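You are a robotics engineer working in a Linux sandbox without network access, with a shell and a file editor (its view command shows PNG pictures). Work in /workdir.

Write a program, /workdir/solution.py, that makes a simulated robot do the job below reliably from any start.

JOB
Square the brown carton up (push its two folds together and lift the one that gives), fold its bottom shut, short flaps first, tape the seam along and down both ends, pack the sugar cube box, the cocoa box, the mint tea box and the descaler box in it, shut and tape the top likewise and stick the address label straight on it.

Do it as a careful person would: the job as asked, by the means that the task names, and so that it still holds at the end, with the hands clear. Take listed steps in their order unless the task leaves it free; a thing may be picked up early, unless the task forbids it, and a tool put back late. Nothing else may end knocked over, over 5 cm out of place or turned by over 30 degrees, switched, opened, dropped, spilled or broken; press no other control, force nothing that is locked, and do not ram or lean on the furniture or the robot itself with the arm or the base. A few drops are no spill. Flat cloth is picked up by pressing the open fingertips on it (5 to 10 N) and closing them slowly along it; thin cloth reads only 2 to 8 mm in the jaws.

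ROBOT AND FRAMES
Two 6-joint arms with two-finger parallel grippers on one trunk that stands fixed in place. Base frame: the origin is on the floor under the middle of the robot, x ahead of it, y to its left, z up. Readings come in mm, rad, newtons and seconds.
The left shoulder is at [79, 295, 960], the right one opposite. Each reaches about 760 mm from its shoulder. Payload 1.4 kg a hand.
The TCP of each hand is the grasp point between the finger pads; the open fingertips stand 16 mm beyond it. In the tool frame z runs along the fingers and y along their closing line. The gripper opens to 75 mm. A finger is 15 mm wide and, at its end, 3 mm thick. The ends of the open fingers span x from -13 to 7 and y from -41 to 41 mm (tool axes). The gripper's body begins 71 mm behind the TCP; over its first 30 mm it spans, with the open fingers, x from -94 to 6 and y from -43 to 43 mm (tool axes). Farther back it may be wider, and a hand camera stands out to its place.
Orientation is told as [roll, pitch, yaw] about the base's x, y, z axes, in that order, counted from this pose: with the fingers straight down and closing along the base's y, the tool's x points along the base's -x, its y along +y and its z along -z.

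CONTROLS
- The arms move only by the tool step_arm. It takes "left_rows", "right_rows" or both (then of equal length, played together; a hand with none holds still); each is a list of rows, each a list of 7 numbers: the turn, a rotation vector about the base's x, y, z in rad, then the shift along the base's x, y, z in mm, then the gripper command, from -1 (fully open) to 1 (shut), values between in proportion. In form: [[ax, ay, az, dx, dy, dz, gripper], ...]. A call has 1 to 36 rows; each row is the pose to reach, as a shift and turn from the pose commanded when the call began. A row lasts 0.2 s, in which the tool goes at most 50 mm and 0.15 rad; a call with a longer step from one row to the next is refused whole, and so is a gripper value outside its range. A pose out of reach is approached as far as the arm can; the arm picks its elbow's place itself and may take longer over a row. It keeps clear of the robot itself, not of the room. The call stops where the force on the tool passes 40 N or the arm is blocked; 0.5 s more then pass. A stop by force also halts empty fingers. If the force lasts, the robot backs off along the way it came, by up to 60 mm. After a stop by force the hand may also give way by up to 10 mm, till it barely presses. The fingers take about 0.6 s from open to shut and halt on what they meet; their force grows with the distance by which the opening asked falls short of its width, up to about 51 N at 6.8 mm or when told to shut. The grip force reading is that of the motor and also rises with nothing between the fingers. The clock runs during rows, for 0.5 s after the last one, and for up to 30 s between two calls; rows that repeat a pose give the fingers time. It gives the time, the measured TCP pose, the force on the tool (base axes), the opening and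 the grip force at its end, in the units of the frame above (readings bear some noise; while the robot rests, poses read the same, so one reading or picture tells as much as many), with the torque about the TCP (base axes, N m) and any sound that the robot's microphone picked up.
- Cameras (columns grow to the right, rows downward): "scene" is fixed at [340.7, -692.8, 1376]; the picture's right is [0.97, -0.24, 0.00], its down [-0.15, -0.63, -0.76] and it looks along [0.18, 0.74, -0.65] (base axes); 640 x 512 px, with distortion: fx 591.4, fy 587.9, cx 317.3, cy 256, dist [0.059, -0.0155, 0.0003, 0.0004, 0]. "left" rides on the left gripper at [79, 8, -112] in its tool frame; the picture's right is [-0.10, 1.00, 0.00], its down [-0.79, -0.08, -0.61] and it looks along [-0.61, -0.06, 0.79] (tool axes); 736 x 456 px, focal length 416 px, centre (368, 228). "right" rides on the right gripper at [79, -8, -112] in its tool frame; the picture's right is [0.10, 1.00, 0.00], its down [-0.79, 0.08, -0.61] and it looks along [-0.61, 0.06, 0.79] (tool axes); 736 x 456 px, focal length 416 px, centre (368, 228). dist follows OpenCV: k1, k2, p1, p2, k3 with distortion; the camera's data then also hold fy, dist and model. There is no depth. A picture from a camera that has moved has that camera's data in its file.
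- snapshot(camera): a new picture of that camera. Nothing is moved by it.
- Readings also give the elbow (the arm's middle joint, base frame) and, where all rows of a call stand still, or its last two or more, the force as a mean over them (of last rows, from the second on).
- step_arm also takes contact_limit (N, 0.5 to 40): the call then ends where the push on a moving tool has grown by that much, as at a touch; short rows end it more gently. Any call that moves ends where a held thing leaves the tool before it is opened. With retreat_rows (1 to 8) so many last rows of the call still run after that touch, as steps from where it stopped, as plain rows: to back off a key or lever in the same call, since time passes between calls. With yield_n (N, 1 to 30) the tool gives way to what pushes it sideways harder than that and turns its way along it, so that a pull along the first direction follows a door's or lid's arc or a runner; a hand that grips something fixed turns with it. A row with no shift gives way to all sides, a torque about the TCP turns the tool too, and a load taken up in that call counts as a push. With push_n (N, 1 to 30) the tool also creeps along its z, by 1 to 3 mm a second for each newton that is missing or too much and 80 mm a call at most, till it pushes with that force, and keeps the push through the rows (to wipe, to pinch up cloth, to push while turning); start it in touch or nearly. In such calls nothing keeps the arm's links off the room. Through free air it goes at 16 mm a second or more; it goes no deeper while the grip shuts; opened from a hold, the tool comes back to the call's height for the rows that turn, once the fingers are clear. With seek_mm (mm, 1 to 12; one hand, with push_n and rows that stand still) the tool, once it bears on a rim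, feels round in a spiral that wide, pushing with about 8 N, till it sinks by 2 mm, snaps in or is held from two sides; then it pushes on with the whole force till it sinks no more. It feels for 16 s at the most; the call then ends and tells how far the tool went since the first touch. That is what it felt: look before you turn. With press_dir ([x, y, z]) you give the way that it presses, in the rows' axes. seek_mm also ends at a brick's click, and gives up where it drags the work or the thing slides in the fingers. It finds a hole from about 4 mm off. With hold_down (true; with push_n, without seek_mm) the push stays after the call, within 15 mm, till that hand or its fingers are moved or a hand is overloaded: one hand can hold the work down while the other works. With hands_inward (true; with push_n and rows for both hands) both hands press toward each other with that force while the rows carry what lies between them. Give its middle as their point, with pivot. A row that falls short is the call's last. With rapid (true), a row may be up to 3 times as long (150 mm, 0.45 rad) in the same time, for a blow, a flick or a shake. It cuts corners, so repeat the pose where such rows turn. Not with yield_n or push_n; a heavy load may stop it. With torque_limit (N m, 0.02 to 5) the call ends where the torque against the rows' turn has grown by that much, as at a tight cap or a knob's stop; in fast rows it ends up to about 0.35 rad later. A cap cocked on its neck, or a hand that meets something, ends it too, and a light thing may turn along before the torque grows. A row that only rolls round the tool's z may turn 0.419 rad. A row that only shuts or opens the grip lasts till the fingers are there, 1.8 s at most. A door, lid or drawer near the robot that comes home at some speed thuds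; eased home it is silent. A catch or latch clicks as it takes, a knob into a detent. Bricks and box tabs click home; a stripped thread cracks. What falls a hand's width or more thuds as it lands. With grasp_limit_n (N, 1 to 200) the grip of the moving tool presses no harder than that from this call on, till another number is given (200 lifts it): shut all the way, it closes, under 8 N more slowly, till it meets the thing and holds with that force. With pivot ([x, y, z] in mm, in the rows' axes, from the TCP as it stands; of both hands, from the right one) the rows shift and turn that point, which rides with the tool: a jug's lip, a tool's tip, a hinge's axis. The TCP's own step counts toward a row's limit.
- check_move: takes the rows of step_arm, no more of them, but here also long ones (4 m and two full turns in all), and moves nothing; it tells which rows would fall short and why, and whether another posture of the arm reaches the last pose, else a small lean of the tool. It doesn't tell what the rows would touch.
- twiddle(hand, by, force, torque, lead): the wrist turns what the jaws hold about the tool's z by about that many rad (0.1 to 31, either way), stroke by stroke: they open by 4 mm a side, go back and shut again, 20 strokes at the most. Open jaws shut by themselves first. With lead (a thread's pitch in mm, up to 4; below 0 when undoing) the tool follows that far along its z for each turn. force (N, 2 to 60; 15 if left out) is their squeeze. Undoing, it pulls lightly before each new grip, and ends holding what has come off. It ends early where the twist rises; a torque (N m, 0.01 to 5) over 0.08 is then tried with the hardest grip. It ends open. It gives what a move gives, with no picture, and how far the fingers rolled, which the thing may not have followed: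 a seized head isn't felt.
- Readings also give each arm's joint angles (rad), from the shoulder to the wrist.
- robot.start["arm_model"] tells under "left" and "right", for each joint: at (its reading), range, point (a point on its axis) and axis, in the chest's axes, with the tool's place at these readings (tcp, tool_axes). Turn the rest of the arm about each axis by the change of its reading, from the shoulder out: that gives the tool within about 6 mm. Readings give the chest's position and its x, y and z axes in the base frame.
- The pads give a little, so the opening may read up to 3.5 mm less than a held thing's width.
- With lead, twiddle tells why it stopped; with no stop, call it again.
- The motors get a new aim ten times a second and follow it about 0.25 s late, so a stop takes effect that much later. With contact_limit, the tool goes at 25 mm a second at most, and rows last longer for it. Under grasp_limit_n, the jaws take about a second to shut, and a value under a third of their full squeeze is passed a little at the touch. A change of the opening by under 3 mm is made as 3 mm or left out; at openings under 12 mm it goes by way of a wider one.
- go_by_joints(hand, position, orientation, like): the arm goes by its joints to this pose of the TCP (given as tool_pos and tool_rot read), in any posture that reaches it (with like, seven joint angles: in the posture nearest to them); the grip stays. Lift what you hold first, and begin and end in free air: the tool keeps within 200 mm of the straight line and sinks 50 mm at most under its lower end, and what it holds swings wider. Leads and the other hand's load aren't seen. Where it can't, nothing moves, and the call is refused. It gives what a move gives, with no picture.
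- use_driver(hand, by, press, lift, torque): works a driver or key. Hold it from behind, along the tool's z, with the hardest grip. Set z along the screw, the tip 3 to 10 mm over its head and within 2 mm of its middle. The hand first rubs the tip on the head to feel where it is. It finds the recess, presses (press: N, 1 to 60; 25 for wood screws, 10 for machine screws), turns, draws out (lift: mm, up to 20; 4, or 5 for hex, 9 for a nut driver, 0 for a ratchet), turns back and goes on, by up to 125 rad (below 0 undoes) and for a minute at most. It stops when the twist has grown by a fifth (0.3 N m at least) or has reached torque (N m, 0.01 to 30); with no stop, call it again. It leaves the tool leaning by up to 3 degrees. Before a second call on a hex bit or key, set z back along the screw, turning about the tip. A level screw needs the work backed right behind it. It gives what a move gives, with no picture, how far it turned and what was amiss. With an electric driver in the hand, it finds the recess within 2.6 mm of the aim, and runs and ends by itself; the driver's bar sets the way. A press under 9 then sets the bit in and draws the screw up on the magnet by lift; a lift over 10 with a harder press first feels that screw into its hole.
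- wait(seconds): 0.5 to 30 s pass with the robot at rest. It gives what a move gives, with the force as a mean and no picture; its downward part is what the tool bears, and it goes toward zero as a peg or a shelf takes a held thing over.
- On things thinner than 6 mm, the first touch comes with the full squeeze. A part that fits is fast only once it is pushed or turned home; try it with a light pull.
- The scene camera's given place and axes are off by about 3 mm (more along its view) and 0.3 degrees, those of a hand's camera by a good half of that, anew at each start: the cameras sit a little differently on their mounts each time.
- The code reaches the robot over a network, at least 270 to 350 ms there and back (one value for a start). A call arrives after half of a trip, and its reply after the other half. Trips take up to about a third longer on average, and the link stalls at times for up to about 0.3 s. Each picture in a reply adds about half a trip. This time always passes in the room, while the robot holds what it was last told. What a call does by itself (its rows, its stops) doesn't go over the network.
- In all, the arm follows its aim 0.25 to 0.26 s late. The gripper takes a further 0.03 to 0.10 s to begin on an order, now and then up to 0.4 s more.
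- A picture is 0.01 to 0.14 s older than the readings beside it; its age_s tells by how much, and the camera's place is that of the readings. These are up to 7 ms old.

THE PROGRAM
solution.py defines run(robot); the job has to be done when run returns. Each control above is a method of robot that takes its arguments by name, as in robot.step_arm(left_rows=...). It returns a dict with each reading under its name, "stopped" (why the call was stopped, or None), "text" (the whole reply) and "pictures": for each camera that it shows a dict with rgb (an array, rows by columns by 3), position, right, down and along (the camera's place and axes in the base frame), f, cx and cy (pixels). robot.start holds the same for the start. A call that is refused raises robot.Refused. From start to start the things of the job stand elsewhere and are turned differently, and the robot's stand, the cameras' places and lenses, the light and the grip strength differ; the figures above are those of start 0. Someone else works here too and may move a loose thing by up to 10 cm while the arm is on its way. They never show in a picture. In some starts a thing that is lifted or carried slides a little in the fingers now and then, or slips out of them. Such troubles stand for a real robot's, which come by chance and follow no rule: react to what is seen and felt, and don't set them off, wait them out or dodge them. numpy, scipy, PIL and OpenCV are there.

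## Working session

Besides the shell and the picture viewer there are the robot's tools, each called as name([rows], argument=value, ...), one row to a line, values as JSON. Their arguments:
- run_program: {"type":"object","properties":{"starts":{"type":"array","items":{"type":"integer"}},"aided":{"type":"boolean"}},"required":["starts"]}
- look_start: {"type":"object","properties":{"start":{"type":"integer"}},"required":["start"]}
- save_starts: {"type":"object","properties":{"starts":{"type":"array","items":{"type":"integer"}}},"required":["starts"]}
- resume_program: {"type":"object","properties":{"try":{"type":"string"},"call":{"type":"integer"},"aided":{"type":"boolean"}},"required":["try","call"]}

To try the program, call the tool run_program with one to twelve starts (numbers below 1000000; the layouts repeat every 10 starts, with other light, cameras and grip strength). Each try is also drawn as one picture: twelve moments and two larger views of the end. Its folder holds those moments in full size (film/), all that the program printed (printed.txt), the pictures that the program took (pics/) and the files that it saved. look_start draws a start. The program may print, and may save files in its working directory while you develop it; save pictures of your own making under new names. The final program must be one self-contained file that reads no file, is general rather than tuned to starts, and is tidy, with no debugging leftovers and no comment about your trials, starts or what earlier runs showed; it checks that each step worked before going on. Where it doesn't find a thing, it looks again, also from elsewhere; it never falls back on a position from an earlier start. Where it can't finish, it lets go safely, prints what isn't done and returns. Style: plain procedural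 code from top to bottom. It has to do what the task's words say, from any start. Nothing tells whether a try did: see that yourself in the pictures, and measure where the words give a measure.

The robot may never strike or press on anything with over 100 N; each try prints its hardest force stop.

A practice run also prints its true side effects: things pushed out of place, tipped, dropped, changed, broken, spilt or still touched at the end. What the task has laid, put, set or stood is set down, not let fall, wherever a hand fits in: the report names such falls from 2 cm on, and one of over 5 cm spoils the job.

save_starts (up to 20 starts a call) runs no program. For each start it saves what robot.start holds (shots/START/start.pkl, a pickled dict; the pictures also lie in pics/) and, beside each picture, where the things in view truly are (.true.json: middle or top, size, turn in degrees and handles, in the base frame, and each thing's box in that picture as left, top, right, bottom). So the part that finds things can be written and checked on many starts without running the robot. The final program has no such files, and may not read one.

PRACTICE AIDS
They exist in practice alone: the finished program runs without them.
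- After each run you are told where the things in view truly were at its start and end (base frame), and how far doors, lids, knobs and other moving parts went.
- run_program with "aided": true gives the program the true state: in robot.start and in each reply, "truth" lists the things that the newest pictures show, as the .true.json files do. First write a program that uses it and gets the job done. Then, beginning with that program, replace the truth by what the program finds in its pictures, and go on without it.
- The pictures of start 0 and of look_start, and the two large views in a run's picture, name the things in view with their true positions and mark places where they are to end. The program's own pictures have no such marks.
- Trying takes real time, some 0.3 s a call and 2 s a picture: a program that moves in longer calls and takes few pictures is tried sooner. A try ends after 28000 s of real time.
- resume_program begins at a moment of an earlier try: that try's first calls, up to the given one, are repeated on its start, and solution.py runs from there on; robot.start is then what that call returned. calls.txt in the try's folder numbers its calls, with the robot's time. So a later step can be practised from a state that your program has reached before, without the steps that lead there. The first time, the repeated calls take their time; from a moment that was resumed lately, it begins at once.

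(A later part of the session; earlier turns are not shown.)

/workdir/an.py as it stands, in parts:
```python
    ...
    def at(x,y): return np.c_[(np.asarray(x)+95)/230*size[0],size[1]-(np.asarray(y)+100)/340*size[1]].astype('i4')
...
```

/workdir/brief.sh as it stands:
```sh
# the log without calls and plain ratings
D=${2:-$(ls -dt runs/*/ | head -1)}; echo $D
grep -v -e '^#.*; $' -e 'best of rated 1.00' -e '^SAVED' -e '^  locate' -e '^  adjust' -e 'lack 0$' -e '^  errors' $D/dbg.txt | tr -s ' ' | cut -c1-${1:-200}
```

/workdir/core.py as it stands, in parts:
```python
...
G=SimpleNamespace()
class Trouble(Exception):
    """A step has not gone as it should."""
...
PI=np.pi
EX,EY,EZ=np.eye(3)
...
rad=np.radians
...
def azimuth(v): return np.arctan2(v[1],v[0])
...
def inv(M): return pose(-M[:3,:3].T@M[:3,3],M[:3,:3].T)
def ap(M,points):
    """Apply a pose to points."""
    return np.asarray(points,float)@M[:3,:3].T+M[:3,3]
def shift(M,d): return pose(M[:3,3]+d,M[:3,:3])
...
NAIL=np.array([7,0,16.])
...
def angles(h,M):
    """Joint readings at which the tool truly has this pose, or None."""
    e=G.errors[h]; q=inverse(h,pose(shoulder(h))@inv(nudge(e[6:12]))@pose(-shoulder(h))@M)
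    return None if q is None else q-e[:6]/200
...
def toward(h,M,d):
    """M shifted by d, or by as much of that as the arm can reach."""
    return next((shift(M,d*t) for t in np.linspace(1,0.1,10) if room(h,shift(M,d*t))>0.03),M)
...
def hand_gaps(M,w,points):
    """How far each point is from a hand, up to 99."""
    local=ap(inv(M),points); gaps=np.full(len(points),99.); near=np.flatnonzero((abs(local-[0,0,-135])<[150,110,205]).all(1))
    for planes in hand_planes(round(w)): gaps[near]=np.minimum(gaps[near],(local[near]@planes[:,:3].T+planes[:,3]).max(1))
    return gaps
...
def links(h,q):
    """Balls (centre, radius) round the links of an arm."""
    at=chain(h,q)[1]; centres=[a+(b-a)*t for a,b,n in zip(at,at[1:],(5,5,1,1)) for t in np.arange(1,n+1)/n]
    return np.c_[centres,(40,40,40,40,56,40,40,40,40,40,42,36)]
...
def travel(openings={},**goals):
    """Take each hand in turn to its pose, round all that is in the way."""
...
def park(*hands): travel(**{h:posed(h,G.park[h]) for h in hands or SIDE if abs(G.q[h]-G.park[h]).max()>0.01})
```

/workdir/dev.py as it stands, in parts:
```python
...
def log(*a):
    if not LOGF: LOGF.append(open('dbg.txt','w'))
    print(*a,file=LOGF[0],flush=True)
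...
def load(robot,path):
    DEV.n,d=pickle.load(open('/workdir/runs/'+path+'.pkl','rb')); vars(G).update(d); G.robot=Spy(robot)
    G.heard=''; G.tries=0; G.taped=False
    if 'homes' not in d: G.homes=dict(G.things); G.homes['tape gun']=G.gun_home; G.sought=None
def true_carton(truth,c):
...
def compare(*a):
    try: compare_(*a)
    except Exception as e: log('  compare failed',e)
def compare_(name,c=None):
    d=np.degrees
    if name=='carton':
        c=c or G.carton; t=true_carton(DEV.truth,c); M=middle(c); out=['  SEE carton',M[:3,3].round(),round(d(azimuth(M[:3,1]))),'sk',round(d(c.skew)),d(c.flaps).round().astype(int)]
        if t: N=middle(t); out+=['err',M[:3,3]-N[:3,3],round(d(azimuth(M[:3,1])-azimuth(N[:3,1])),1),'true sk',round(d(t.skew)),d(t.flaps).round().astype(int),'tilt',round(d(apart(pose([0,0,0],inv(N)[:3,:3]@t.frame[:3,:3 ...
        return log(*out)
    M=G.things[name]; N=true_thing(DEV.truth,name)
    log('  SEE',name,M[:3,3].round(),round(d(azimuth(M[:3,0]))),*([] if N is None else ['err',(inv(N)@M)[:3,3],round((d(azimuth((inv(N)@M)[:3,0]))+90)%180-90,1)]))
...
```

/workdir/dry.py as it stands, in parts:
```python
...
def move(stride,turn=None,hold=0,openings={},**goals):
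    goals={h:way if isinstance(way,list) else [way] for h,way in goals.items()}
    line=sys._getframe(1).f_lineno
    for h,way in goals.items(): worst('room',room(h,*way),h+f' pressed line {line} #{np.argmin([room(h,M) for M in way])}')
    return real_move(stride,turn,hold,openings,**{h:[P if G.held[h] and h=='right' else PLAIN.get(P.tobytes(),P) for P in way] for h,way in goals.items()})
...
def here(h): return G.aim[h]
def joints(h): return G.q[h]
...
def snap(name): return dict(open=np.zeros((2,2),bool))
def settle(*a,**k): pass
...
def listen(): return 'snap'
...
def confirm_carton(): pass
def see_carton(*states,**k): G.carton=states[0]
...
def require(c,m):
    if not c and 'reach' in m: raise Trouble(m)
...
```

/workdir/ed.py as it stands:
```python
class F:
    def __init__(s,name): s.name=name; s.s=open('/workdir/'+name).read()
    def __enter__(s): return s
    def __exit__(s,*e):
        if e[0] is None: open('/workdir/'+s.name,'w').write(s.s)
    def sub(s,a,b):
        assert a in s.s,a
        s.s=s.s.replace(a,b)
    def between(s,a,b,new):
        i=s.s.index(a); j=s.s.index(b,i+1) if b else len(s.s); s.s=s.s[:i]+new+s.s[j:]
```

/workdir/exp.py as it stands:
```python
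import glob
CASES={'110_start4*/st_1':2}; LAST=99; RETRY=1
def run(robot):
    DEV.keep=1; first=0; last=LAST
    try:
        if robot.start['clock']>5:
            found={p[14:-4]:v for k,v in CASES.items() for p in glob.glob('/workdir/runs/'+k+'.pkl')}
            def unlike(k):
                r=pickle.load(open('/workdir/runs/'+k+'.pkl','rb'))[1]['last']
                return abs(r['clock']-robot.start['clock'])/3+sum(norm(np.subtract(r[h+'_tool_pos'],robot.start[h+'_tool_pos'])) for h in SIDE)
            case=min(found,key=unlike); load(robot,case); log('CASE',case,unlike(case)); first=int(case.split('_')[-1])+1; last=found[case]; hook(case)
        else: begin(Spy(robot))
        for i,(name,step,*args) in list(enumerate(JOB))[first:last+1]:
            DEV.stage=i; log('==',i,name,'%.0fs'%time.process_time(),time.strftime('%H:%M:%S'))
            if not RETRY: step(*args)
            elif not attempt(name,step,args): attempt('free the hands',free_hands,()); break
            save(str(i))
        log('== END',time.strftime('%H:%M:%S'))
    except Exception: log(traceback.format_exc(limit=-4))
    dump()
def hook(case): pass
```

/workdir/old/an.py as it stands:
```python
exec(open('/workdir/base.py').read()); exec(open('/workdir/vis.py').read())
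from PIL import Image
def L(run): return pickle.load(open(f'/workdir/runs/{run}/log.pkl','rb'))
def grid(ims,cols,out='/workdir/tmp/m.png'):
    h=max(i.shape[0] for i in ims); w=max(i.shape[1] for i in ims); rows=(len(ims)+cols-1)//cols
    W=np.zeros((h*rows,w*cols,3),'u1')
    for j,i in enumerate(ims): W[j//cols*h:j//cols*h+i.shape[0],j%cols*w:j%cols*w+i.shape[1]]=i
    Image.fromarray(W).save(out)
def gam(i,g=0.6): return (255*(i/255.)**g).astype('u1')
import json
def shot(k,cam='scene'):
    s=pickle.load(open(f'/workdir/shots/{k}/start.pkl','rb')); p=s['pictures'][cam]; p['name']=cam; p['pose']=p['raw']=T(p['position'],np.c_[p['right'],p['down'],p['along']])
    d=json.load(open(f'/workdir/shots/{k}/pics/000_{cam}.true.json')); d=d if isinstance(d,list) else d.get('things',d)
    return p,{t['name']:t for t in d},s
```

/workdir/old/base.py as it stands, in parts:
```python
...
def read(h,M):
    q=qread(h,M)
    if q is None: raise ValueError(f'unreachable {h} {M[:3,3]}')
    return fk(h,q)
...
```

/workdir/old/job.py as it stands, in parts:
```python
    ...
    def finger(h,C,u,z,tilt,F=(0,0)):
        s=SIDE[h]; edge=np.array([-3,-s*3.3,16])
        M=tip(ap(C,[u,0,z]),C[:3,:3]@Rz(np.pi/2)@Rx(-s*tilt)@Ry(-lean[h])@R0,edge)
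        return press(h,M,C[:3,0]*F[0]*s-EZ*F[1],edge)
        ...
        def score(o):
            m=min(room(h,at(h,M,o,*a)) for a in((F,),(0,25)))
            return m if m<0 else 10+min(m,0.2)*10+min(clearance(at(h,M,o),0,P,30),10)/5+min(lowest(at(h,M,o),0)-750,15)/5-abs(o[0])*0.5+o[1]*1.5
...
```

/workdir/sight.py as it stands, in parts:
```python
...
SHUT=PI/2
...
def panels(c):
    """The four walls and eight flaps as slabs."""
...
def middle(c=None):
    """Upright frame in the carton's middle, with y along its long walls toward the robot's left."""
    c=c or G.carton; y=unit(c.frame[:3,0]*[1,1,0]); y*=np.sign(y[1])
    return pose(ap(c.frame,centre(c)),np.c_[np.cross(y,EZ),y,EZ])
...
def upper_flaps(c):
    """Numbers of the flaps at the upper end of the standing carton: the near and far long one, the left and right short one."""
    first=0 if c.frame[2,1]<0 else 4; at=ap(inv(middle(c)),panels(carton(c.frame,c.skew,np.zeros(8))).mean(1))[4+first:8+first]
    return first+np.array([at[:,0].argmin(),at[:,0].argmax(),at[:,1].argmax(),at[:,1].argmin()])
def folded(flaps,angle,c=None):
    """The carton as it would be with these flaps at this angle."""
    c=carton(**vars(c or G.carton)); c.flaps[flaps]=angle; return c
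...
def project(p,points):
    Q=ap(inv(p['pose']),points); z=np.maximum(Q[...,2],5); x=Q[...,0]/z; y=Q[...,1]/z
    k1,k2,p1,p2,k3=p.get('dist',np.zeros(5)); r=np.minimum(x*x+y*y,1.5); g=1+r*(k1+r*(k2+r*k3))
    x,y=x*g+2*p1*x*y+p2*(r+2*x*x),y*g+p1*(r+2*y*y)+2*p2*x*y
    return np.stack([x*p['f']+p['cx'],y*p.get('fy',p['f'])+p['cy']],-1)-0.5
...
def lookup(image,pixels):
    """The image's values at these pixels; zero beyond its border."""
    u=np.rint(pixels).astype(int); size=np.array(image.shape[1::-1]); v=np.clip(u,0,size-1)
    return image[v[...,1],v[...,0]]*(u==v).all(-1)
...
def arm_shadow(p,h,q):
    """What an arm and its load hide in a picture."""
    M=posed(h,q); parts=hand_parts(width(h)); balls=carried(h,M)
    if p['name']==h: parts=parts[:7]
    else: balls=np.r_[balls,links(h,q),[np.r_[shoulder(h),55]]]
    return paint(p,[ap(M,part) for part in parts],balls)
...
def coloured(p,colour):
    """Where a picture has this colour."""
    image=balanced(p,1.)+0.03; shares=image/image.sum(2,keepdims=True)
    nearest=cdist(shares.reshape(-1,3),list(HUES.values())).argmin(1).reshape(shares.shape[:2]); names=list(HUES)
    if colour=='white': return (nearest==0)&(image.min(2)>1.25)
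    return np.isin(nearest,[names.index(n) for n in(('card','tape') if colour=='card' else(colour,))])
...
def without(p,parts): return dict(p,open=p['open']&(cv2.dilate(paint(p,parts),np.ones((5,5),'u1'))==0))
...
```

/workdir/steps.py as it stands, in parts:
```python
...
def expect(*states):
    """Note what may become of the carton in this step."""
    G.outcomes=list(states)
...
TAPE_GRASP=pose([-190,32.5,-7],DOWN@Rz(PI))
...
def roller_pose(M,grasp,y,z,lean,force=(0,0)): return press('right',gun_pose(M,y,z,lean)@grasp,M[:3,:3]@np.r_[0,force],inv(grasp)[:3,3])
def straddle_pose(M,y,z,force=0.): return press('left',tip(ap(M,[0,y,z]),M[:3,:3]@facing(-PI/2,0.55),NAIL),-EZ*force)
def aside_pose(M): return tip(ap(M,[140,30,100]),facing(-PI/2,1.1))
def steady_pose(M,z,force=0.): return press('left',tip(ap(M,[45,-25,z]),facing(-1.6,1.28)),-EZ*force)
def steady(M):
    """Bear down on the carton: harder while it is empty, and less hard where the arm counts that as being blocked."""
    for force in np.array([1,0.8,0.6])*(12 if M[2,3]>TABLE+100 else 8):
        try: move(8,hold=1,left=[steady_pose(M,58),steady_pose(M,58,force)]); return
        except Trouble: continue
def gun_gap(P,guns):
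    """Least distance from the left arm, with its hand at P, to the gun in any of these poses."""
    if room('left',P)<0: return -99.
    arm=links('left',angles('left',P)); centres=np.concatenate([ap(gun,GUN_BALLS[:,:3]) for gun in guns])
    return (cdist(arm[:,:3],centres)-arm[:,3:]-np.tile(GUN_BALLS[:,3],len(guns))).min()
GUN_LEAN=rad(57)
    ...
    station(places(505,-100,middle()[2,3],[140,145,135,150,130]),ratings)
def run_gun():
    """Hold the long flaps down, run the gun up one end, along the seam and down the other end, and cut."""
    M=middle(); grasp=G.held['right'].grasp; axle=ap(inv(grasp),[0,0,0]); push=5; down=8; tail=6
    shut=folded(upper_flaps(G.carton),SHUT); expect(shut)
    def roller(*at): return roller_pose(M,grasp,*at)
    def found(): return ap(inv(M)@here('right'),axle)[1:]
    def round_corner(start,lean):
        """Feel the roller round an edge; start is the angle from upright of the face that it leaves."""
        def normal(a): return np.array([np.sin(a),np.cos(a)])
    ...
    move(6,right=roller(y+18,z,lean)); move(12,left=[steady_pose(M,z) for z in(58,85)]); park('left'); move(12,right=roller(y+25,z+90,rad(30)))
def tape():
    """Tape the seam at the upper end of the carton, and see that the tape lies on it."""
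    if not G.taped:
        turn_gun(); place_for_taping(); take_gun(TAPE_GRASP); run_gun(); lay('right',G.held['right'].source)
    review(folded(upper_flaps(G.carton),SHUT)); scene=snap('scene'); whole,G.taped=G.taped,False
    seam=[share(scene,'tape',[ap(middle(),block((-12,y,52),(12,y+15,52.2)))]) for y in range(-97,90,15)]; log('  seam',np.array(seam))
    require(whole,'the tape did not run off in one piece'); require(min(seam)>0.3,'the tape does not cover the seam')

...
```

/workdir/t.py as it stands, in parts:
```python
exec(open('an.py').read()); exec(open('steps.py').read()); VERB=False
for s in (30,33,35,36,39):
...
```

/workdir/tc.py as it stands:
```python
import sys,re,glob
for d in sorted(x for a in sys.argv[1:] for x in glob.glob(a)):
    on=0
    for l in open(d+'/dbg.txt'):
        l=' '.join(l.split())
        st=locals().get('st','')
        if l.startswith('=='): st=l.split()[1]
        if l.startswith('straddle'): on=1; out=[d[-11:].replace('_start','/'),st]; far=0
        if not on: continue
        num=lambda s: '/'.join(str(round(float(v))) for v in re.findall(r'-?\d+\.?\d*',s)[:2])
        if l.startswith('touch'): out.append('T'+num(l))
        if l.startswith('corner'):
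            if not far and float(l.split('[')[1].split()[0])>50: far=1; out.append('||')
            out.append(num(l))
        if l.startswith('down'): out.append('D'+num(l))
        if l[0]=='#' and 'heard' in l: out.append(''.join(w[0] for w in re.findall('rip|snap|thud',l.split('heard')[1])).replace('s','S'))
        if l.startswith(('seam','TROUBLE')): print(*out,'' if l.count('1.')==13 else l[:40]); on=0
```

```bash
cd /workdir && cp steps.py tmp/steps_before_gun.py && cat > tmp/e1.py <<'EOF'
from ed import F
with F('steps.py') as f:
    f.between('def run_gun():','def tape():','''def sight_gun():
    """The grasp by which the right hand truly holds the gun, from where the left camera sees the tape over its roller."""
    grasp=G.held['right'].grasp; p=snap('left'); p['open']=arm_shadow(p,'left',joints('left'))==0; p=without(p,panels(G.carton))
    across=np.arange(-60,61); pixels=project(p,ap(here('right')@inv(grasp),[[(x,-10,z) for z in across] for x in range(-60,1,4)]))
    profile=(lookup(p['open'],pixels)*(lookup(coloured(p,'tape'),pixels)-0.5)).mean(0); score=np.convolve(profile,np.ones(49),'same')
    log('  gun aside',across[score.argmax()],'score %.1f'%score.max()); compare('gun',grasp)
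    return shift(grasp,-EZ*(across[score.argmax()] if score.max()>5 else 4))
def straddle(M):
    """Hold both long flaps down with the left hand, one under each finger."""
    move(10,left=straddle_pose(M,45,100)); settle('left')
    for z,force,opening in((88,1,66),(78,4,60),(68,7,52),(60,9,44),(54,11,38),(52,13,34)): move(8,openings={'left':opening},left=straddle_pose(M,45,z,force))
    held=ap(inv(M)@here('left'),NAIL); log('  straddle',held); require(held[2]<60,'the long flaps do not go down')
    see_carton(*G.outcomes,retreat=False)
def run_gun():
    """Hold the long flaps down, run the gun up one end, along the seam and down the other end, and cut."""
    M=middle(); grasp=G.held['right'].grasp; push=5; down=8; tail=6; line=steer=0.
    def roller(*at): return roller_pose(shift(M,M[:3,0]*(line+steer)),grasp,*at)
    def found(): return ap(inv(M)@here('right'),inv(grasp)[:3,3])
    def roll(stride,*stages):
        """Take the roller through these stages, steer it back toward its line, and tell where it has got to."""
        nonlocal steer
        move(stride,0.04,1,right=[roller(*at) for at in stages]); steer=np.clip(steer+0.6*(line-found()[0]),-15,15); log('  roll',found(),round(steer)); compare('gun',grasp)
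        return found()[1:]
    def round_edge(start,lean,depth):
        """Feel the roller on round an edge until it is this deep under the face that it leaves, whose angle from upright is start."""
        def normal(a): return np.array([np.sin(a),np.cos(a)])
        place=first=found()[1:]; lead=6
        for _ in range(18):
            sunk=(first-place)@normal(start)
            if sunk>depth: return place
            a=start+np.arccos(np.clip(1-(sunk-1)/17,0,1)); onward=normal(a+PI/2)
            before,place=place,roll(8,(*(place+lead*onward),lean,0.5*onward-3.5*normal(min(a+0.3*(sunk>3),start+PI/2))))
            lead=lead+4 if(place-before)@onward<2.5 else 6
        raise Trouble('the roller does not go round an edge')
    expect(folded(upper_flaps(G.carton),SHUT))
    travel({'left':68},right=toward('right',roller(-140,60,0),EZ*45),left=straddle_pose(M,45,118)); grasp=sight_gun()
    move(15,right=[roller(-150,z,0) for z in(60,tail+10)]); confirm_carton(); straddle(M); M=middle(); listen()
    # The tape rips off its roll as long as it is being laid, and snaps where it parts.
    for line,force in((0,push),(0,6.5),(11,6),(-11,6)):
        steer=0.; move(10,right=roller(-128,tail,0)); settle('right',point=inv(grasp)[:3,3])
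        roll(4,(-119,tail,0),*[(-119,tail,0,(force,0))]*2); log('  touch',found())
        if 'rip' in listen(): break
    else: raise Trouble('the tape does not catch on the carton')
    roll(4,(-119,42,0,(push,0))); top=round_edge(-PI/2,0,20)[1]; sounds=[listen()]
    for y in(-70,-40,-10): roll(5,(y,top,0,(0,-down)))
    # The tape now holds the flaps. The left hand makes way, and steadies the carton from behind the gun.
    move(10,left=[straddle_pose(M,45,50,4),straddle_pose(M,45,52),straddle_pose(M,60,85)]); travel({'left':0},left=aside_pose(M))
    for part in np.linspace(0,1,13)[1:].reshape(3,4): roll(5,*[(95*t-10,top,GUN_LEAN*t,(0,-down)) for t in part])
    roll(5,(92,top,GUN_LEAN,(0,-push))); move(12,left=[steady_pose(M,z) for z in(90,64)]); settle('left'); steady(M)
    round_edge(0,GUN_LEAN,4); sounds.append(listen()); log('  far')
    roll(5,(124,top-11,GUN_LEAN),(122,37,GUN_LEAN,(-1,0))); aim=14; y,z=roll(4,(119,31,GUN_LEAN,(-push,0)),(119,aim,GUN_LEAN,(-push,0)))
    for _ in range(3):
        if z<tail+2: break
        aim-=min(z-tail,9); y,z=roll(4,(119,aim,GUN_LEAN,(-push,0)))
    log('  down',y,z)
    for lean in rad([50,43,36,29,22]):
        if 'snap' not in G.heard: roll(4,(y+max(0,rad(42)-lean)*26,z,lean,(-3,0)))
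    sounds.append(listen().partition('snap')[0]); log('  sounds',sounds)
    G.taped=all(sound.count('rip')>=least and 'snap' not in sound for sound,least in zip(sounds,(1,6,2)))
    move(6,right=roller(y+18,z,rad(30))); move(12,left=[steady_pose(M,z) for z in(58,85)]); park('left'); move(12,right=roller(y+25,z+90,rad(30)))
''')
with F('dev.py') as f:
    f.sub("    if name=='carton':\n","""    if name=='gun':
        if not vars(DEV).get('gun'): return
        G.robot.snapshot(camera='scene'); t=true_carton(DEV.truth,G.carton); g=DEV.truth.get('red tape gun')
        return log('   truth',g)
    if name=='carton':
""")
EOF
python3 tmp/e1.py; ls tmp/*.py | tail -30; grep -n "gun" tmp/exp*.py 2>/dev/null | head; grep -n "sight\|rip\|snap" dry.py | head -20
```

```text
tmp/e1.py
tmp/job_old1.py
tmp/rt.py
tmp/steps_before_gun.py
tmp/v.py
3:for f in ('core','sight','steps','main','dev'): exec(compile(open(f'/workdir/{f}.py').read(),f'/workdir/{f}.py','exec'))
9:    if 'best of' in s and float(s.split()[3])<0.6 and 'fold_lean' not in s or 'lack' in s and 'gap' in s and float(s.split()[-3])<12: NOTES.append(s.strip().replace('best of rated ','').split('.<')[0])
21:        s=pickle.load(open(f'/workdir/shots/{j}/start.pkl','rb')); G.last=s; G.robot=SimpleNamespace(snapshot=lambda camera: s); p=real_snap('scene')
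26:real_snap,real_play,real_require=snap,play,require
38:    def step_arm(s,**k): return dict(G.last,text='snap',stopped=None)
43:def snap(name): return dict(open=np.zeros((2,2),bool))
47:def listen(): return 'snap'
76:    real_play(paths,openings,**options); return 'snap'
```

```bash
cd /workdir && cat dry.py | sed -n 1,120p; python3 - <<'EOF'
import pickle
L=pickle.load(open('/workdir/runs/110_start47/log.pkl','rb'))
for e in L:
    if e['stage']==21 and e['p']['name']=='scene':
        print(e['n'],{k:v for k,v in e['truth'].items() if 'gun' in k or 'tape' in k}); 
        break
EOF
```

```text
import os,sys,json,glob
os.makedirs('/workdir/tmp/dry',exist_ok=True)
for f in ('core','sight','steps','main','dev'): exec(compile(open(f'/workdir/{f}.py').read(),f'/workdir/{f}.py','exec'))
os.chdir('/workdir/tmp/dry')
V='-v' in sys.argv; NOTES=[]
def log(*a):
    s=' '.join(map(str,a))
    if V: print(s)
    if 'best of' in s and float(s.split()[3])<0.6 and 'fold_lean' not in s or 'lack' in s and 'gap' in s and float(s.split()[-3])<12: NOTES.append(s.strip().replace('best of rated ','').split('.<')[0])
def layout(k):
    T={}
    for s in range(k,50,10):
        for f in glob.glob(f'/workdir/shots/{s}/pics/*.true.json'):
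            d=json.load(open(f)); d=d if isinstance(d,list) else d.get('things',d)
            for t in d: T[t['name']]=t
    return T
def leaflet(k,name='leaflet'):
    path=f'/workdir/tmp/dry/{name}{k}.npy'
    for j in range(k,50,10):
        if os.path.exists(path): break
        s=pickle.load(open(f'/workdir/shots/{j}/start.pkl','rb')); G.last=s; G.robot=SimpleNamespace(snapshot=lambda camera: s); p=real_snap('scene')
        balance(p,G.carton); M=locate(name,[p],pose([*USUAL[name][0],TABLE]),*USUAL[name][1:])
        if M is not None: np.save(path,M)
    if not os.path.exists(path): print('MISSING',k,name); return {2:pose([614,269,825],Rz(0))}[k]
    return np.load(path)
real_snap,real_play,real_require=snap,play,require
real_press=press; PLAIN={}
def press(h,M,force,point=TIP):
    P=real_press(h,M,force,point); PLAIN[P.tobytes()]=M; return P
real_move=move
def move(stride,turn=None,hold=0,openings={},**goals):
    goals={h:way if isinstance(way,list) else [way] for h,way in goals.items()}
    line=sys._getframe(1).f_lineno
    for h,way in goals.items(): worst('room',room(h,*way),h+f' pressed line {line} #{np.argmin([room(h,M) for M in way])}')
    return real_move(stride,turn,hold,openings,**{h:[P if G.held[h] and h=='right' else PLAIN.get(P.tobytes(),P) for P in way] for h,way in goals.items()})
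class Mock:
    Refused=KeyError; start=None
    def step_arm(s,**k): return dict(G.last,text='snap',stopped=None)
    def wait(s,seconds): return G.last
def here(h): return G.aim[h]
def joints(h): return G.q[h]
def width(h): return G.opening[h]
def snap(name): return dict(open=np.zeros((2,2),bool))
def settle(*a,**k): pass
def spot(*a): pass
def share(*a): return 1.
def listen(): return 'snap'
def inspect(name,h,point,distance): overlook(h,ap(G.things[name],point),distance)
def find(*a): pass
def confirm_carton(): pass
def see_carton(*states,**k): G.carton=states[0]
def compare(*a): pass
def require(c,m):
    if not c and 'reach' in m: raise Trouble(m)
W={}
def worst(key,value,tag):
    if value<W.get(key,(1e9,))[0]: W[key]=(value,tag)
def play(paths,openings={},**options):
    paths={h:[shift(M,EZ*max(0,TABLE-ap(M,FINGER[:4])[:,2].min())) for M in path] for h,path in paths.items()}
    names=list(G.things); groups=[cloud(solids(n),12) for n in names]; points=np.concatenate(groups); first=np.cumsum([0]+[len(g) for g in groups[:-1]])
    for i in range(0,len(next(iter(paths.values()))),2):
        q=dict(G.q)
        for h in paths:
            worst('room',room(h,paths[h][i]),h); q[h]=angles(h,paths[h][i])
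            if q[h] is None: raise Trouble('out of reach '+h)
        for h in paths:
            M=paths[h][i]; w=G.opening[h]; balls=np.r_[links(h,q[h]),carried(h,M)]
            gaps=np.minimum.reduceat(np.minimum((cdist(points,balls[:,:3])-balls[:,3]).min(1),hand_gaps(M,w,points)),first)
            for n,g in zip(names,gaps):
                if n not in SPARE and g<W.get('thing',(1e9,))[0]:
                    P=groups[names.index(n)]; j=hand_gaps(M,w,P).argmin(); worst('thing',g,f'{h} {n} tcp{M[:3,3].round()} at{P[j].round()} tool{ap(inv(M),P[j]).round()}')
            worst('table',hand_height(M,w),h)
        ML=posed('left',q['left']); MR=posed('right',q['right']); V=np.concatenate(hand_parts(G.opening['right'])); V=ap(MR,np.r_[V,(V+np.roll(V,1,0))/2,(V+np.roll(V,2,0))/2,(V+np.roll(V,4,0))/2][:len(V)*4])
        o=np.r_[links('right',q['right']),carried('right',MR)]; a=links('left',q['left'])
        worst('arms',min((cdist(a[:,:3],o[:,:3])-a[:,3:]-o[:,3]).min(),hand_gaps(ML,G.opening['left'],V).min(),(hand_gaps(ML,G.opening['left'],o[:,:3])-o[:,3]).min(),(hand_gaps(MR,G.opening['right'],a[:,:3])-a[:,3]).min()),f'L{ap(inv(middle()),ML[:3,3]).round()} R{ap(inv(middle()),MR[:3,3]).round()}')
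    real_play(paths,openings,**options); return 'snap'
for k in [int(a) for a in sys.argv[1:] if a.isdigit()]:
    T=layout(k); s=pickle.load(open(f'/workdir/shots/{k}/start.pkl','rb')); G.last=s; G.errors={'left':np.zeros(18),'right':np.zeros(18),'scene':np.zeros(6)}
    G.sent,G.q,G.aim,G.lag,G.trim,G.park,G.things,G.held,G.load,G.weight=({} for _ in range(10)); G.opening={h:75. for h in SIDE}; G.adrift=set(); G.heard=''; G.tries=0; G.taped=False; G.outcomes=[]
    G.sizes={name:np.array(size,float) for name,(_,size) in BOXES.items()}; G.gains={}
    for h in SIDE: G.park[h]=np.array([-0.9,0,1.7,1.2,PI/2,0]); G.q[h]=np.delete(s[h+'_joint angles'],2); release(h)
    G.carton=flat(true_carton(T,flat(np.eye(4))).frame); F=G.carton.frame; G.carton=flat(pose([*F[:2,3],TABLE],Rz(azimuth(F[:3,0])))); G.things['leaflet']=leaflet(k); G.robot=Mock()
    for h in SIDE: G.q[h]=G.park[h]; G.aim[h]=posed(h,G.q[h]); G.sent[h]=G.aim[h]; G.lag[h]=np.zeros(6); G.trim[h]=np.zeros(6)
    for n in ('tape gun','label',*BOXES): G.things[n]=true_thing(T,n) if true_thing(T,n) is not None else leaflet(k,n); G.robot=Mock()
    G.things['beyond the boxes']=pose([0,max(G.things[name][1,3] for name in BOXES)+120,TABLE])
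    G.homes=dict(G.things); G.table_front=np.concatenate([panels(G.carton),*map(solids,BOXES)])[...,0].min(); print('== layout',k,'front',G.table_front.round())
    first=2
    if os.environ.get('FROM'): load(Mock(),os.environ['FROM']); G.robot=Mock(); first=int(os.environ['FROM'].split('_')[-1])+1
    for name,step,*args in JOB[first:]:
        W.clear(); NOTES.clear(); t0=time.time(); SPARE=[a for a in args if isinstance(a,str)]+['tape gun']*('tape' in step.__name__[:4] or 'gun' in name)+['label']*('label' in name); err=''
        try: step(*args)
        except Trouble as e: err=str(e)+str([fr.lineno for fr in traceback.extract_tb(e.__traceback__) if 'steps' in fr.filename])
        bad=[f'{key} {v:.2f} {tag}' for key,(v,tag) in W.items() if v<{'room':0.04,'thing':4,'table':3,'arms':6}[key]]; M=middle()
        if bad or NOTES or err or '-a' in sys.argv or time.time()-t0>12: print(f'  {name}: ->',M[:2,3].round(),round(np.degrees(azimuth(M[:3,1]))),'%.0fs'%(time.time()-t0),bad or '',NOTES or '',err,flush=True)
        if err or name==os.environ.get('UPTO'): break
491 {'red tape gun': {'name': 'red tape gun', 'centre': [683.0, -220.0, 966.0], 'size': [307.0, 125.0, 58.0], 'yaw': 125.0, 'tilt': 90, 'foot_top_z': [812.0, 1120.0], 'handles': [[670.0, -210.0, 1060.0]]}}
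```

```bash
cd /workdir && cat > tmp/e2.py <<'EOF'
from ed import F
with F('steps.py') as f:
    f.sub("; compare('gun',grasp)\n    return shift","\n    return shift")
    f.sub("; compare('gun',grasp)\n","\n")
with F('dev.py') as f:
    f.between("    if name=='gun':","    if name=='carton':","")
with F('dry.py') as f:
    f.sub("def listen(): return 'snap'","def listen(): return 'rip'\ndef sight_gun(): return G.held['right'].grasp")
with F('tc.py') as f:
    f.sub("        if l.startswith('straddle'): on=1; out=[d[-11:].replace('_start','/'),st]; far=0","        if l.startswith('gun aside'): on=1; out=[d[-11:].replace('_start','/'),st,'G'+l.split()[2]+'('+l.split()[4]+')']; far=0")
    f.between("        if l.startswith('touch')","        if l[0]=='#'","""        if l.startswith('roll'): v=[round(float(v)) for v in re.findall(r'-?\\d+\\.?\\d*',l)]; out.append(f'{v[1]}/{v[2]}'+(f'[{v[0]}]' if abs(v[0])>3 else ''))
        if l.startswith(('far','down')): out.append('||')
""")
EOF
python3 tmp/e2.py; sed -i "s#^CASES=.*#CASES={'110_start4*/st_20':21,'110_start4*/st_8':9}; LAST=99; RETRY=1#" exp.py; sh mk.sh; grep -H -e 'SAVED 20' -e 'SAVED 8 ' runs/110*/dbg.txt; python3 dry.py 0 -a 2>&1 | tail -30
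```

```text
runs/110_start40/dbg.txt:SAVED 8 call 183
runs/110_start40/dbg.txt:SAVED 20 call 473
runs/110_start41/dbg.txt:SAVED 8 call 262
runs/110_start42/dbg.txt:SAVED 8 call 189
runs/110_start42/dbg.txt:SAVED 20 call 477
runs/110_start43/dbg.txt:SAVED 8 call 210
runs/110_start43/dbg.txt:SAVED 20 call 582
runs/110_start46/dbg.txt:SAVED 8 call 214
runs/110_start46/dbg.txt:SAVED 20 call 503
runs/110_start47/dbg.txt:SAVED 8 call 191
runs/110_start47/dbg.txt:SAVED 20 call 476
runs/110_start48/dbg.txt:SAVED 8 call 243
runs/110_start49/dbg.txt:SAVED 8 call 213
runs/110_start49/dbg.txt:SAVED 20 call 496
== layout 0 front 311.0
  open the carton: -> [ 495. -114.] 90 1s   
  square the carton: -> [495. -50.] 90 9s   
  turn the bottom up: -> [435. -20.] 90 6s   
  fold the short bottom flaps: -> [435. -20.] 90 1s ['arms -6.82 L[-2. 75. 14.] R[ -2. -75.  14.]']  
  fold the far long flap: -> [ 475. -100.] 140 4s   
  fold the near long flap: -> [ 475. -100.] 140 2s   
  turn the tape gun: -> [ 475. -100.] 140 1s   
  tape the seam: -> [ 475. -100.] 140 8s ['arms -13.15 L[ 58. -15.  60.] R[ 13. 118. 198.]']  
  lay the carton down: -> [450. -20.] 90 4s   
  stand the carton up: -> [410. -55.] 118 6s   
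  splay the short top flaps: -> [410. -55.] 118 1s   
  pack the sugar cube box: -> [410. -55.] 118 2s   
  pack the cocoa box: -> [410. -55.] 118 2s   
  pack the mint tea box: -> [410. -55.] 118 3s   
  pack the descaler box: -> [410. -55.] 118 3s   
  fold the short top flaps: -> [410. -55.] 118 3s   
  fold the far long flap: -> [520. -85.] 140 6s   
  fold the near long flap: -> [520. -85.] 140 1s   
  turn the tape gun: -> [520. -85.] 140 0s   
  tape the seam: -> [520. -85.] 140 5s ['arms -14.91 L[ 58. -15.  60.] R[ 12. 112. 201.]']  
  put the tape gun back: -> [520. -85.] 140 1s   
  peel the label off: -> [520. -85.] 140 1s   
  stick the label on: -> [520. -85.] 140 1s   
```

resume_program(try="110_start47", call=476, aided=true)

```text
start 47: the program ran to its end; ended at 1898 s after 254 calls; force stops 0; side effects: none; picture: runs/123_start47/film.png
truly, at the start (base frame, mm): brown carton middle [528.0, -33.0, 752.0], turned -98.0 degrees; sugar cube box middle [405.0, 127.0, 768.0], turned 2.0 degrees; brown carton inside top [484.0, -27.0, 828.0], turned -98.0 degrees; cocoa box middle [400.0, 220.0, 770.0], turned -14.0 degrees; mint tea box middle [521.0, 132.0, 770.0], turned -21.0 degrees; descaler box middle [527.0, 240.0, 765.0], turned 16.0 degrees; address label middle [688.0, 152.0, 825.0], turned -100.0 degrees; brown carton back bottom flap middle [419.0, -169.0, 761.0], turned to 0.0 degrees (shut 90.0, open 0.0); brown carton right bottom flap middle [418.0, -199.0, 754.0], turned to -0.0 degrees (shut 90.0, open 0.0); brown carton front bottom flap middle [440.0, -20.0, 752.0], turned to 0.0 degrees (shut 90.0, open 0.0); brown carton left bottom flap middle [448.0, 9.0, 758.0], turned to 0.0 degrees (shut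 90.0, open 0.0); brown carton back wall middle [506.0, -181.0, 761.0], turned to 178.0 degrees (shut 90.0, open 0.0); brown carton right wall middle [502.0, -211.0, 754.0], turned to 2.0 degrees (shut 90.0, open 0.0); brown carton left wall middle [532.0, -3.0, 758.0], turned to 2.0 degrees (shut 90.0, open 0.0); brown carton back top flap middle [594.0, -194.0, 761.0], turned to 0.0 degrees (shut 90.0, open 0.0); brown carton right top flap middle [586.0, -223.0, 754.0], turned to -0.0 degrees (shut 90.0, open 0.0)
truly, at the end (base frame, mm): brown carton middle [580.0, -25.0, 802.0], turned -41.0 degrees; address label middle [688.0, 152.0, 825.0], turned -100.0 degrees; teal t-shirt middle [488.0, 492.0, 799.0], its own corners (two of the hem, then the upper outer ends) [[495.0, 400.0, 758.0], [470.0, 503.0, 757.0], [611.0, 412.0, 767.0], [428.0, 425.0, 756.0]], the middle of its top edge [519.0, 601.0, 759.0], 12% lying open; kit crate middle [510.0, 501.0, 792.0], turned 0.0 degrees; red tape gun middle [520.0, -478.0, 779.0], turned 46.0 degrees
truly, parts that move: brown carton back bottom flap turns from 90 (shut) to 0 (open) degrees: 0 at the start, -1.5 to 90.6 on the way, 90 at the end; brown carton right bottom flap turns from 90 (shut) to 0 (open) degrees: -0 at the start, -0 to 165.9 on the way, 89.7 at the end; brown carton front bottom flap turns from 90 (shut) to 0 (open) degrees: 0 at the start, -1.5 to 90.5 on the way, 90 at the end; brown carton left bottom flap turns from 90 (shut) to 0 (open) degrees: 0 at the start, 0 to 162.1 on the way, 89.7 at the end; brown carton back wall turns from 90 (shut) to 0 (open) degrees: 178 at the start, 45 to 178 on the way, 90.8 at the end; brown carton right wall turns from 90 (shut) to 0 (open) degrees: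 2 at the start, 2 to 135 on the way, 89.2 at the end; brown carton left wall turns from 90 (shut) to 0 (open) degrees: 2 at the start, 2 to 135 on the way, 89.2 at the end; brown carton back top flap turns from 90 (shut) to 0 (open) degrees: 0 at the start, -2.4 to 90.3 on the way, 90.3 at the end
Could not tape the seam: a move was cut short (out of reach).
Could not tape the seam: a move was cut short (out of reach).
Could not tape the seam: a move was cut short (out of reach).
Could not tape the seam: a pose is out of reach of the left arm.
```

```bash
cd /workdir && sh brief.sh 260 | head -60
```

```text
runs/123_start47/
CASE 110_start47/st_20 0.7308024828021787
== 21 tape the seam 1s 11:22:18
 best of rated 0.62 @12 place_for_taping.<locals>.ratings
 SEE tape gun [ 665. -409. 779.] 42 err [10.4 5.5 0. ] 1.3
 route right 1 11 lack 1 
 gun aside 9 score 15.8
 carton ['scene'] [-0.4 0.5] [-0.1 0. 0. 0. 0. 0. ] seen 0.32 agree 1.00 doubt 0.6 cover 9609
 SEE carton [523. -89. 804.] 143 sk 89 [90 90 90 90 40 82 42 84] err [-2.1 -0.2 1.5] -0.0 true sk 89 [90 90 90 90 40 87 43 87] tilt 0
 straddle [ 7.6 50.9 43.2]
 carton ['scene'] [0.4 1.9] [-0.4 0. ] seen 0.29 agree 1.00 doubt 0.6 cover 9189
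#506 t=1375 R [ 650.2 -166.7 994.7] e=[ 23.9 -23.4 20.6] F=[ 3.4 -3.3 -4.1] w=21.8; ['heard: rip']
 roll [ -2.9 -111.4 2. ] 2
 touch [ -2.9 -111.4 2. ]
#507 t=1378 R [ 652.1 -166.7 1027.1] e=[ 24. -24.9 15.5] F=[ 4. -3.5 -7.5] w=21.8; ['heard: rip, rip']
 roll [ -2.6 -111.7 34.6] 3
 roll [ 0.3 -112.4 38.8] 3
 roll [ -0.2 -113.4 42.5] 3
 roll [ -0.5 -112.8 46.8] 4
#511 t=1383 R [ 647.2 -158.9 1049.2] e=[ 14. -14.7 15.8] F=[ 1. -1.7 -5.2] w=21.8; ['heard: rip']
 roll [ 2.8 -104.2 56.3] 2
 roll [ -2.1 -97.5 58.8] 3
 roll [ 0.7 -92.8 59.4] 3
 roll [ 0.7 -87.4 58.4] 2
#515 t=1390 R [ 615.1 -140.2 1048.9] e=[11. -1.9 64. ] F=[ 3.9 -0.3 3.5] w=21.8; ['heard: rip']
 roll [ -3. -69.3 55.8] 4
#516 t=1392 R [ 592.6 -120.7 1048.9] e=[12.1 -1.2 64.6] F=[ 3.3 -1.7 3.4] w=21.8; ['heard: rip']
 roll [ -1. -40.4 55.6] 5
#517 t=1395 R [ 569.2 -102.6 1048.5] e=[13. -0.9 65.2] F=[4. 0.2 3.1] w=21.8; ['heard: rip']
 roll [ -0.6 -10.8 55.2] 5
#518 t=1399 L [472.1 -43.8 893.2] e=[ -1.6 8.6 -13.2] F=[ 5. -4.6 -0.1] w=33.9; ['heard: rip']
 route left 1 12 lack 2 
#520 t=1408 R [ 494.4 -45. 1049.2] e=[21. 3.8 84.7] F=[ 3.7 -0.4 3.8] w=21.8; ['heard: rip']
 roll [-0.2 22.6 54.9] 5
#521 t=1413 R [ 423.1 8.8 1027.5] e=[22.2 9.3 90.5] F=[ 1.1 -1.1 4.6] w=21.8; ['heard: rip, rip']
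 roll [-3.5 50. 53.5] 7
#522 t=1418 R [362.1 58.9 987.7] e=[16.6 9.5 75.1] F=[ 0.9 -1.1 5.2] w=21.8; ['heard: rip, rip']
 roll [-3.4 77.2 53.7] 9
 roll [ 1.2 85.5 57.7] 8
 roll [ 4.9 92.6 58. ] 6
 roll [ 3.9 97.4 58.2] 3
 roll [ 2.8 102.8 58.9] 2
#532 t=1435 R [330.8 75.5 978.5] e=[ 0.8 2.5 17.6] F=[ 0.7 3.1 -4.9] w=21.8; ['heard: rip']
 roll [ -6.9 116.2 39.8] 6
 far
#533 t=1437 R [326.3 85.7 981.1] e=[-5.1 2.1 10.1] F=[-0.1 -4.5 -4.3] w=21.8; ['right hand out of reach, approached as far as the arm can: row 6 (row 6: the arm would meet the other arm; short by 4.0 mm and 0.017 rad)']
TROUBLE a move was cut short (out of reach) [('tape', 1162), ('run_gun', 1149), ('roll', 1120), ('move', 202)]
 route right 2 59 lack 2 
#538 t=1455 R [ 566.7 -401.1 946. ] e=[ 69.1 108.9 129.8] F=[ 7.6 -2.4 -1.1] w=21.8; ['heard: snap']
 carton ['scene'] [0.7 1.7] [-0.4 -0. 2.1 7.1 -0. 0.8] seen 1.00 agree 0.87 doubt 0.3 cover 40207
 carton ['scene'] [0.8 1.9] [-0.3 0. ] seen 1.00 agree 0.90 doubt 0.3 cover 41691
 SEE carton [524. -88. 804.] 142 sk 89 [90 90 90 90 90 90 90 90]
 SEE label [687. 155. 825.] -9 err [-1.7 2.6 0. ] 0.9
 best of rated 0.62 @12 place_for_taping.<locals>.ratings
 SEE tape gun [ 662. -407. 779.] 44 err [7.9 3.2 0. ] 0.8
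 route right 1 6 lack 0 
 gun aside 9 score 15.2
 carton ['scene'] [-0.3 -0. ] [-0.1 0. ] seen 0.28 agree 1.00 doubt 0.6 cover 9516
 SEE carton [524. -88. 804.] 142 sk 89 [90 90 90 90 90 90 90 90] err [-1.8 -0.1 1.5] 0.0 true sk 89 [90 90 90 90 90 90 90 90] tilt 0
 straddle [ 0.5 65.4 44.9]
```

```bash
cd /workdir && grep -ho "[a-z]* hand out of reach.*" runs/1[012]*/dbg.txt | cut -c1-260 | tail -24; python3 tc.py 'runs/123*'; sh brief.sh 260 | grep -A3 -B3 "out of reach" | tail -40
```

```text
left hand out of reach, approached as far as the arm can: row 18 (row 18: the arm would meet the robot's body; short by 3.0 mm and 0.0 rad)"]
left hand out of reach, approached as far as the arm can: row 1 (row 1: the arm can't take that pose from this posture; short by 0.0 mm and 0.052 rad)"]
left hand out of reach, approached as far as the arm can: row 1 (row 1: the arm would meet the other arm; short by 4.0 mm and 0.017 rad)']
right hand out of reach, approached as far as the arm can: row 6 (row 6: the arm would meet the other arm; short by 4.0 mm and 0.017 rad)']
right hand out of reach, approached as far as the arm can: row 4 (row 4: the arm would meet the other arm; short by 3.0 mm and 0.017 rad)']
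right hand out of reach, approached as far as the arm can: row 3 (row 3: the arm would meet the other arm; short by 5.0 mm and 0.017 rad)']
123/47 21 G9(15.8) r -111/2 rr -112/35 -112/39 -113/42 -113/47 r -104/56 -98/59 -93/59 -87/58 r -69/56 r -40/56 r -11/55 r r 23/55 rr 50/54[-4] rr 77/54 86/58 93/58[5] 97/58[4] 103/59 r 116/40[-7] || TROUBLE a move was cut short (out of rea
123/47 21 G9(15.2) r -112/5 rr -112/38 -114/44 -111/53 r -77/62 r -60/58[-7] r -36/59 r -7/59 rr 25/58 r 54/56 rr 80/55 88/59 96/60[4] 104/60[5] 119/48 || TROUBLE a move was cut short (out of rea
123/47 21 G9(16.8) r -112/3 rr -111/35 -113/41 -113/46 -103/59 r -81/61 r -68/58[-5] r -40/58 r -10/58 r 23/57 rr 52/56 rr 79/57[-4] 89/59 96/60 104/60[4] 118/48 || TROUBLE a move was cut short (out of rea
123/47 21 G6(16.7) r -111/4 r -112/39 -110/51[4] r -77/59 r -61/57[-6] r -36/56 r -7/56 TROUBLE a pose is out of reach of the le
#532 t=1435 R [330.8 75.5 978.5] e=[ 0.8 2.5 17.6] F=[ 0.7 3.1 -4.9] w=21.8; ['heard: rip']
 roll [ -6.9 116.2 39.8] 6
 far
#533 t=1437 R [326.3 85.7 981.1] e=[-5.1 2.1 10.1] F=[-0.1 -4.5 -4.3] w=21.8; ['right hand out of reach, approached as far as the arm can: row 6 (row 6: the arm would meet the other arm; short by 4.0 mm and 0.017 rad)']
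TROUBLE a move was cut short (out of reach) [('tape', 1162), ('run_gun', 1149), ('roll', 1120), ('move', 202)]
 route right 2 59 lack 2 
#538 t=1455 R [ 566.7 -401.1 946. ] e=[ 69.1 108.9 129.8] F=[ 7.6 -2.4 -1.1] w=21.8; ['heard: snap']
 carton ['scene'] [0.7 1.7] [-0.4 -0. 2.1 7.1 -0. 0.8] seen 1.00 agree 0.87 doubt 0.3 cover 40207
--
 roll [ 4.8 104.1 60. ] 4
 roll [ -1.6 119. 47.6] 5
 far
#596 t=1588 R [327.3 86.3 979.8] e=[-5.5 0.2 8.6] F=[-1.6 -2.2 -3.2] w=21.8; ['right hand out of reach, approached as far as the arm can: row 4 (row 4: the arm would meet the other arm; short by 3.0 mm and 0.017 rad)']
TROUBLE a move was cut short (out of reach) [('tape', 1162), ('run_gun', 1149), ('roll', 1120), ('move', 202)]
 route right 3 55 lack 0 
#601 t=1605 R [ 562.9 -385.9 918.7] e=[ 67.3 126.4 102.8] F=[-9.4 3.4 -6. ] w=21.8; ['heard: snap']
 carton ['scene'] [1.8 1.4] [-1. 0.] seen 1.00 agree 0.91 doubt 0.3 cover 41750
--
 roll [ 4.3 103.9 60.1] 4
 roll [ -1.5 118.1 47.8] 5
 far
#664 t=1742 R [335.8 87.7 975.9] e=[-2.2 -3.4 4.5] F=[-1.1 -3.1 -3.1] w=21.8; ['right hand out of reach, approached as far as the arm can: row 3 (row 3: the arm would meet the other arm; short by 5.0 mm and 0.017 rad)']
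TROUBLE a move was cut short (out of reach) [('tape', 1162), ('run_gun', 1149), ('roll', 1120), ('move', 202)]
 route right 3 90 lack 0 
#669 t=1761 R [ 571.5 -352.4 999. ] e=[ 75.9 161.4 183.5] F=[-11.4 1.7 -10.3] w=21.8; ['heard: snap']
 carton ['scene'] [2.1 1.9] [-1.2 0. ] seen 1.00 agree 0.91 doubt 0.3 cover 41750
--
 roll [ -0.7 -35.7 56.2] 4
#715 t=1858 R [ 569.6 -100.3 1049.1] e=[12.4 1.3 68.6] F=[4.1 0. 3.5] w=21.8; ['heard: rip']
 roll [ 0.3 -6.8 56. ] 4
TROUBLE a pose is out of reach of the left arm [('tape', 1162), ('run_gun', 1145), ('travel', 293)]
 route right 1 9 lack 0 
#720 t=1876 R [ 508.2 -517.6 824. ] e=[ 3.9 -0.4 7. ] F=[-4.6 3.8 -3.6] w=21.8; ['heard: snap']
== END 11:28:01
```

```bash
cd /workdir && cat an.py | head -30; cat > tmp/g1.py <<'EOF'
exec(open('/workdir/an.py').read())
import pickle
DEV.n,d=pickle.load(open('/workdir/runs/110_start47/st_20.pkl','rb')); vars(G).update(d)
M=middle(); print(M[:3,3],np.degrees(azimuth(M[:3,1])))
grasp=shift(TAPE_GRASP,-EZ*9)
for force in (0,8):
  PL=steady_pose(M,58,force); a=links('left',angles('left',PL)); print('force',force,'elbow',a[4,:3],'wrist',a[9,:3])
  for at in((110,58,GUN_LEAN),(124,48,GUN_LEAN),(120,41,GUN_LEAN),(114,7,GUN_LEAN),(119,14,GUN_LEAN,(-5,0)),(119,35,GUN_LEAN,(-2,0))):
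    PR=roller_pose(M,grasp,*at); o=links('right',angles('right',PR)); g=hand_gaps(PR,22,a[:,:3])-a[:,3]; c=cdist(a[:,:3],o[:,:3])-a[:,3:]-o[:,3]
    print(at[:2],PR[:3,3],'hand-links %.0f at ball %d'%(g.min(),g.argmin()),'links %.0f'%c.min(),np.unravel_index(c.argmin(),c.shape),'gun %.0f'%gun_gap(PL,[PR@inv(grasp)]))
EOF
python3 tmp/g1.py
```

```text
for f in ('core','sight','dev'): exec(compile(open(f'/workdir/{f}.py').read(),f,'exec'))
import json
DEV.truth={}
from PIL import Image
def log(*a):
    if VERB: print(*a)
VERB=True
def fresh():
    G.__dict__.update(errors={'left':np.zeros(18),'right':np.zeros(18),'scene':np.zeros(6)},gains={},things={},carton=None,load={h:np.zeros((0,4)) for h in SIDE},sizes={n:np.array(b[1],float) for n,b in BOXES.items()})
def shot(k,cam='scene'):
    s=pickle.load(open(f'/workdir/shots/{k}/start.pkl','rb')); fresh(); G.last=s
    G.robot=SimpleNamespace(snapshot=lambda camera: s); p=snap(cam)
    d=json.load(open(f'/workdir/shots/{k}/pics/000_{cam}.true.json')); d=d if isinstance(d,list) else d.get('things',d)
    return p,{t['name']:t for t in d},s
def L(run): return pickle.load(open(f'/workdir/runs/{run}/log.pkl','rb'))
def grid(ims,cols,out='/workdir/tmp/m.png'):
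    h=max(i.shape[0] for i in ims); w=max(i.shape[1] for i in ims); rows=(len(ims)+cols-1)//cols
    W=np.zeros((h*rows,w*cols,3),'u1')
    for j,i in enumerate(ims): W[j//cols*h:j//cols*h+i.shape[0],j%cols*w:j%cols*w+i.shape[1]]=i
    Image.fromarray(W).save(out)
def gam(i,g=0.6): return (255*(i/255.)**g).astype('u1')
def draw(p,parts,img=None,col=(0,255,0)):
    if img is None: img=gam(p['rgb']); img[~p['open']]=img[~p['open']]//2+np.array([60,0,60],'u1')
    i,j,t,n=outline(p,parts,4)
    for u in project(p,between(parts,i,j,t)): cv2.circle(img,(u*4).astype(int).clip(-9999,9999).tolist(),3,col,-1,cv2.LINE_AA,2)
    return img
def small(i,f): return cv2.resize(i,None,fx=f,fy=f,interpolation=cv2.INTER_AREA)
def restore(e):
    vars(G).update(pickle.loads(e['G'])); p=dict(e['p']); n=p['rgb'].shape[:2]; p['open']=np.unpackbits(e['open'])[:n[0]*n[1]].reshape(n)>0; DEV.truth=e['truth']
    if not hasattr(G,'drawings'): G.drawings=np.zeros((512,640),bool)
[523.2 -89.7 803.7] 142.5728405991603Traceback (most recent call last):
  File "/workdir/tmp/g1.py", line 5, in <module>
    grasp=shift(TAPE_GRASP,-EZ*9)
                ^^^^^^^^^^
NameError: name 'TAPE_GRASP' is not defined
```

```bash
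cd /workdir && sed -i "1s/.*/for f in ('core','sight','steps','main','dev'): exec(compile(open(f'\/workdir\/{f}.py').read(),f,'exec'))/" an.py && python3 tmp/g1.py
```

```text
[523.2 -89.7 803.7] 142.5728405991603
force 0 elbow [ 299.   206.4 1076.9] wrist [ 523.1  118.7 1001.3]
(110, 58) [333.1  76.  992.4] hand-links 43 at ball 4 links 165 (np.int64(4), np.int64(10)) gun 32
(124, 48) [321.9  84.5 982.4] hand-links 43 at ball 4 links 164 (np.int64(4), np.int64(10)) gun 32
(120, 41) [325.1  82.1 975.4] hand-links 43 at ball 4 links 167 (np.int64(4), np.int64(10)) gun 36
(114, 7) [329.9  78.4 941.4] hand-links 43 at ball 4 links 173 (np.int64(4), np.int64(11)) gun 56
(119, 14) [345.  61. 946.] hand-links 43 at ball 4 links 171 (np.int64(4), np.int64(11)) gun 59
(119, 35) [333.8  73.5 968.4] hand-links 43 at ball 4 links 168 (np.int64(4), np.int64(11)) gun 41
force 8 elbow [ 305.   204.1 1062.8] wrist [521.5 119.3 965. ]
(110, 58) [333.1  76.  992.4] hand-links 43 at ball 4 links 164 (np.int64(4), np.int64(10)) gun 28
(124, 48) [321.9  84.5 982.4] hand-links 43 at ball 4 links 162 (np.int64(4), np.int64(10)) gun 28
(120, 41) [325.1  82.1 975.4] hand-links 43 at ball 4 links 164 (np.int64(4), np.int64(10)) gun 31
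(114, 7) [329.9  78.4 941.4] hand-links 43 at ball 4 links 171 (np.int64(4), np.int64(11)) gun 48
(119, 14) [345.  61. 946.] hand-links 43 at ball 4 links 169 (np.int64(4), np.int64(11)) gun 49
(119, 35) [333.8  73.5 968.4] hand-links 43 at ball 4 links 166 (np.int64(4), np.int64(10)) gun 34
```

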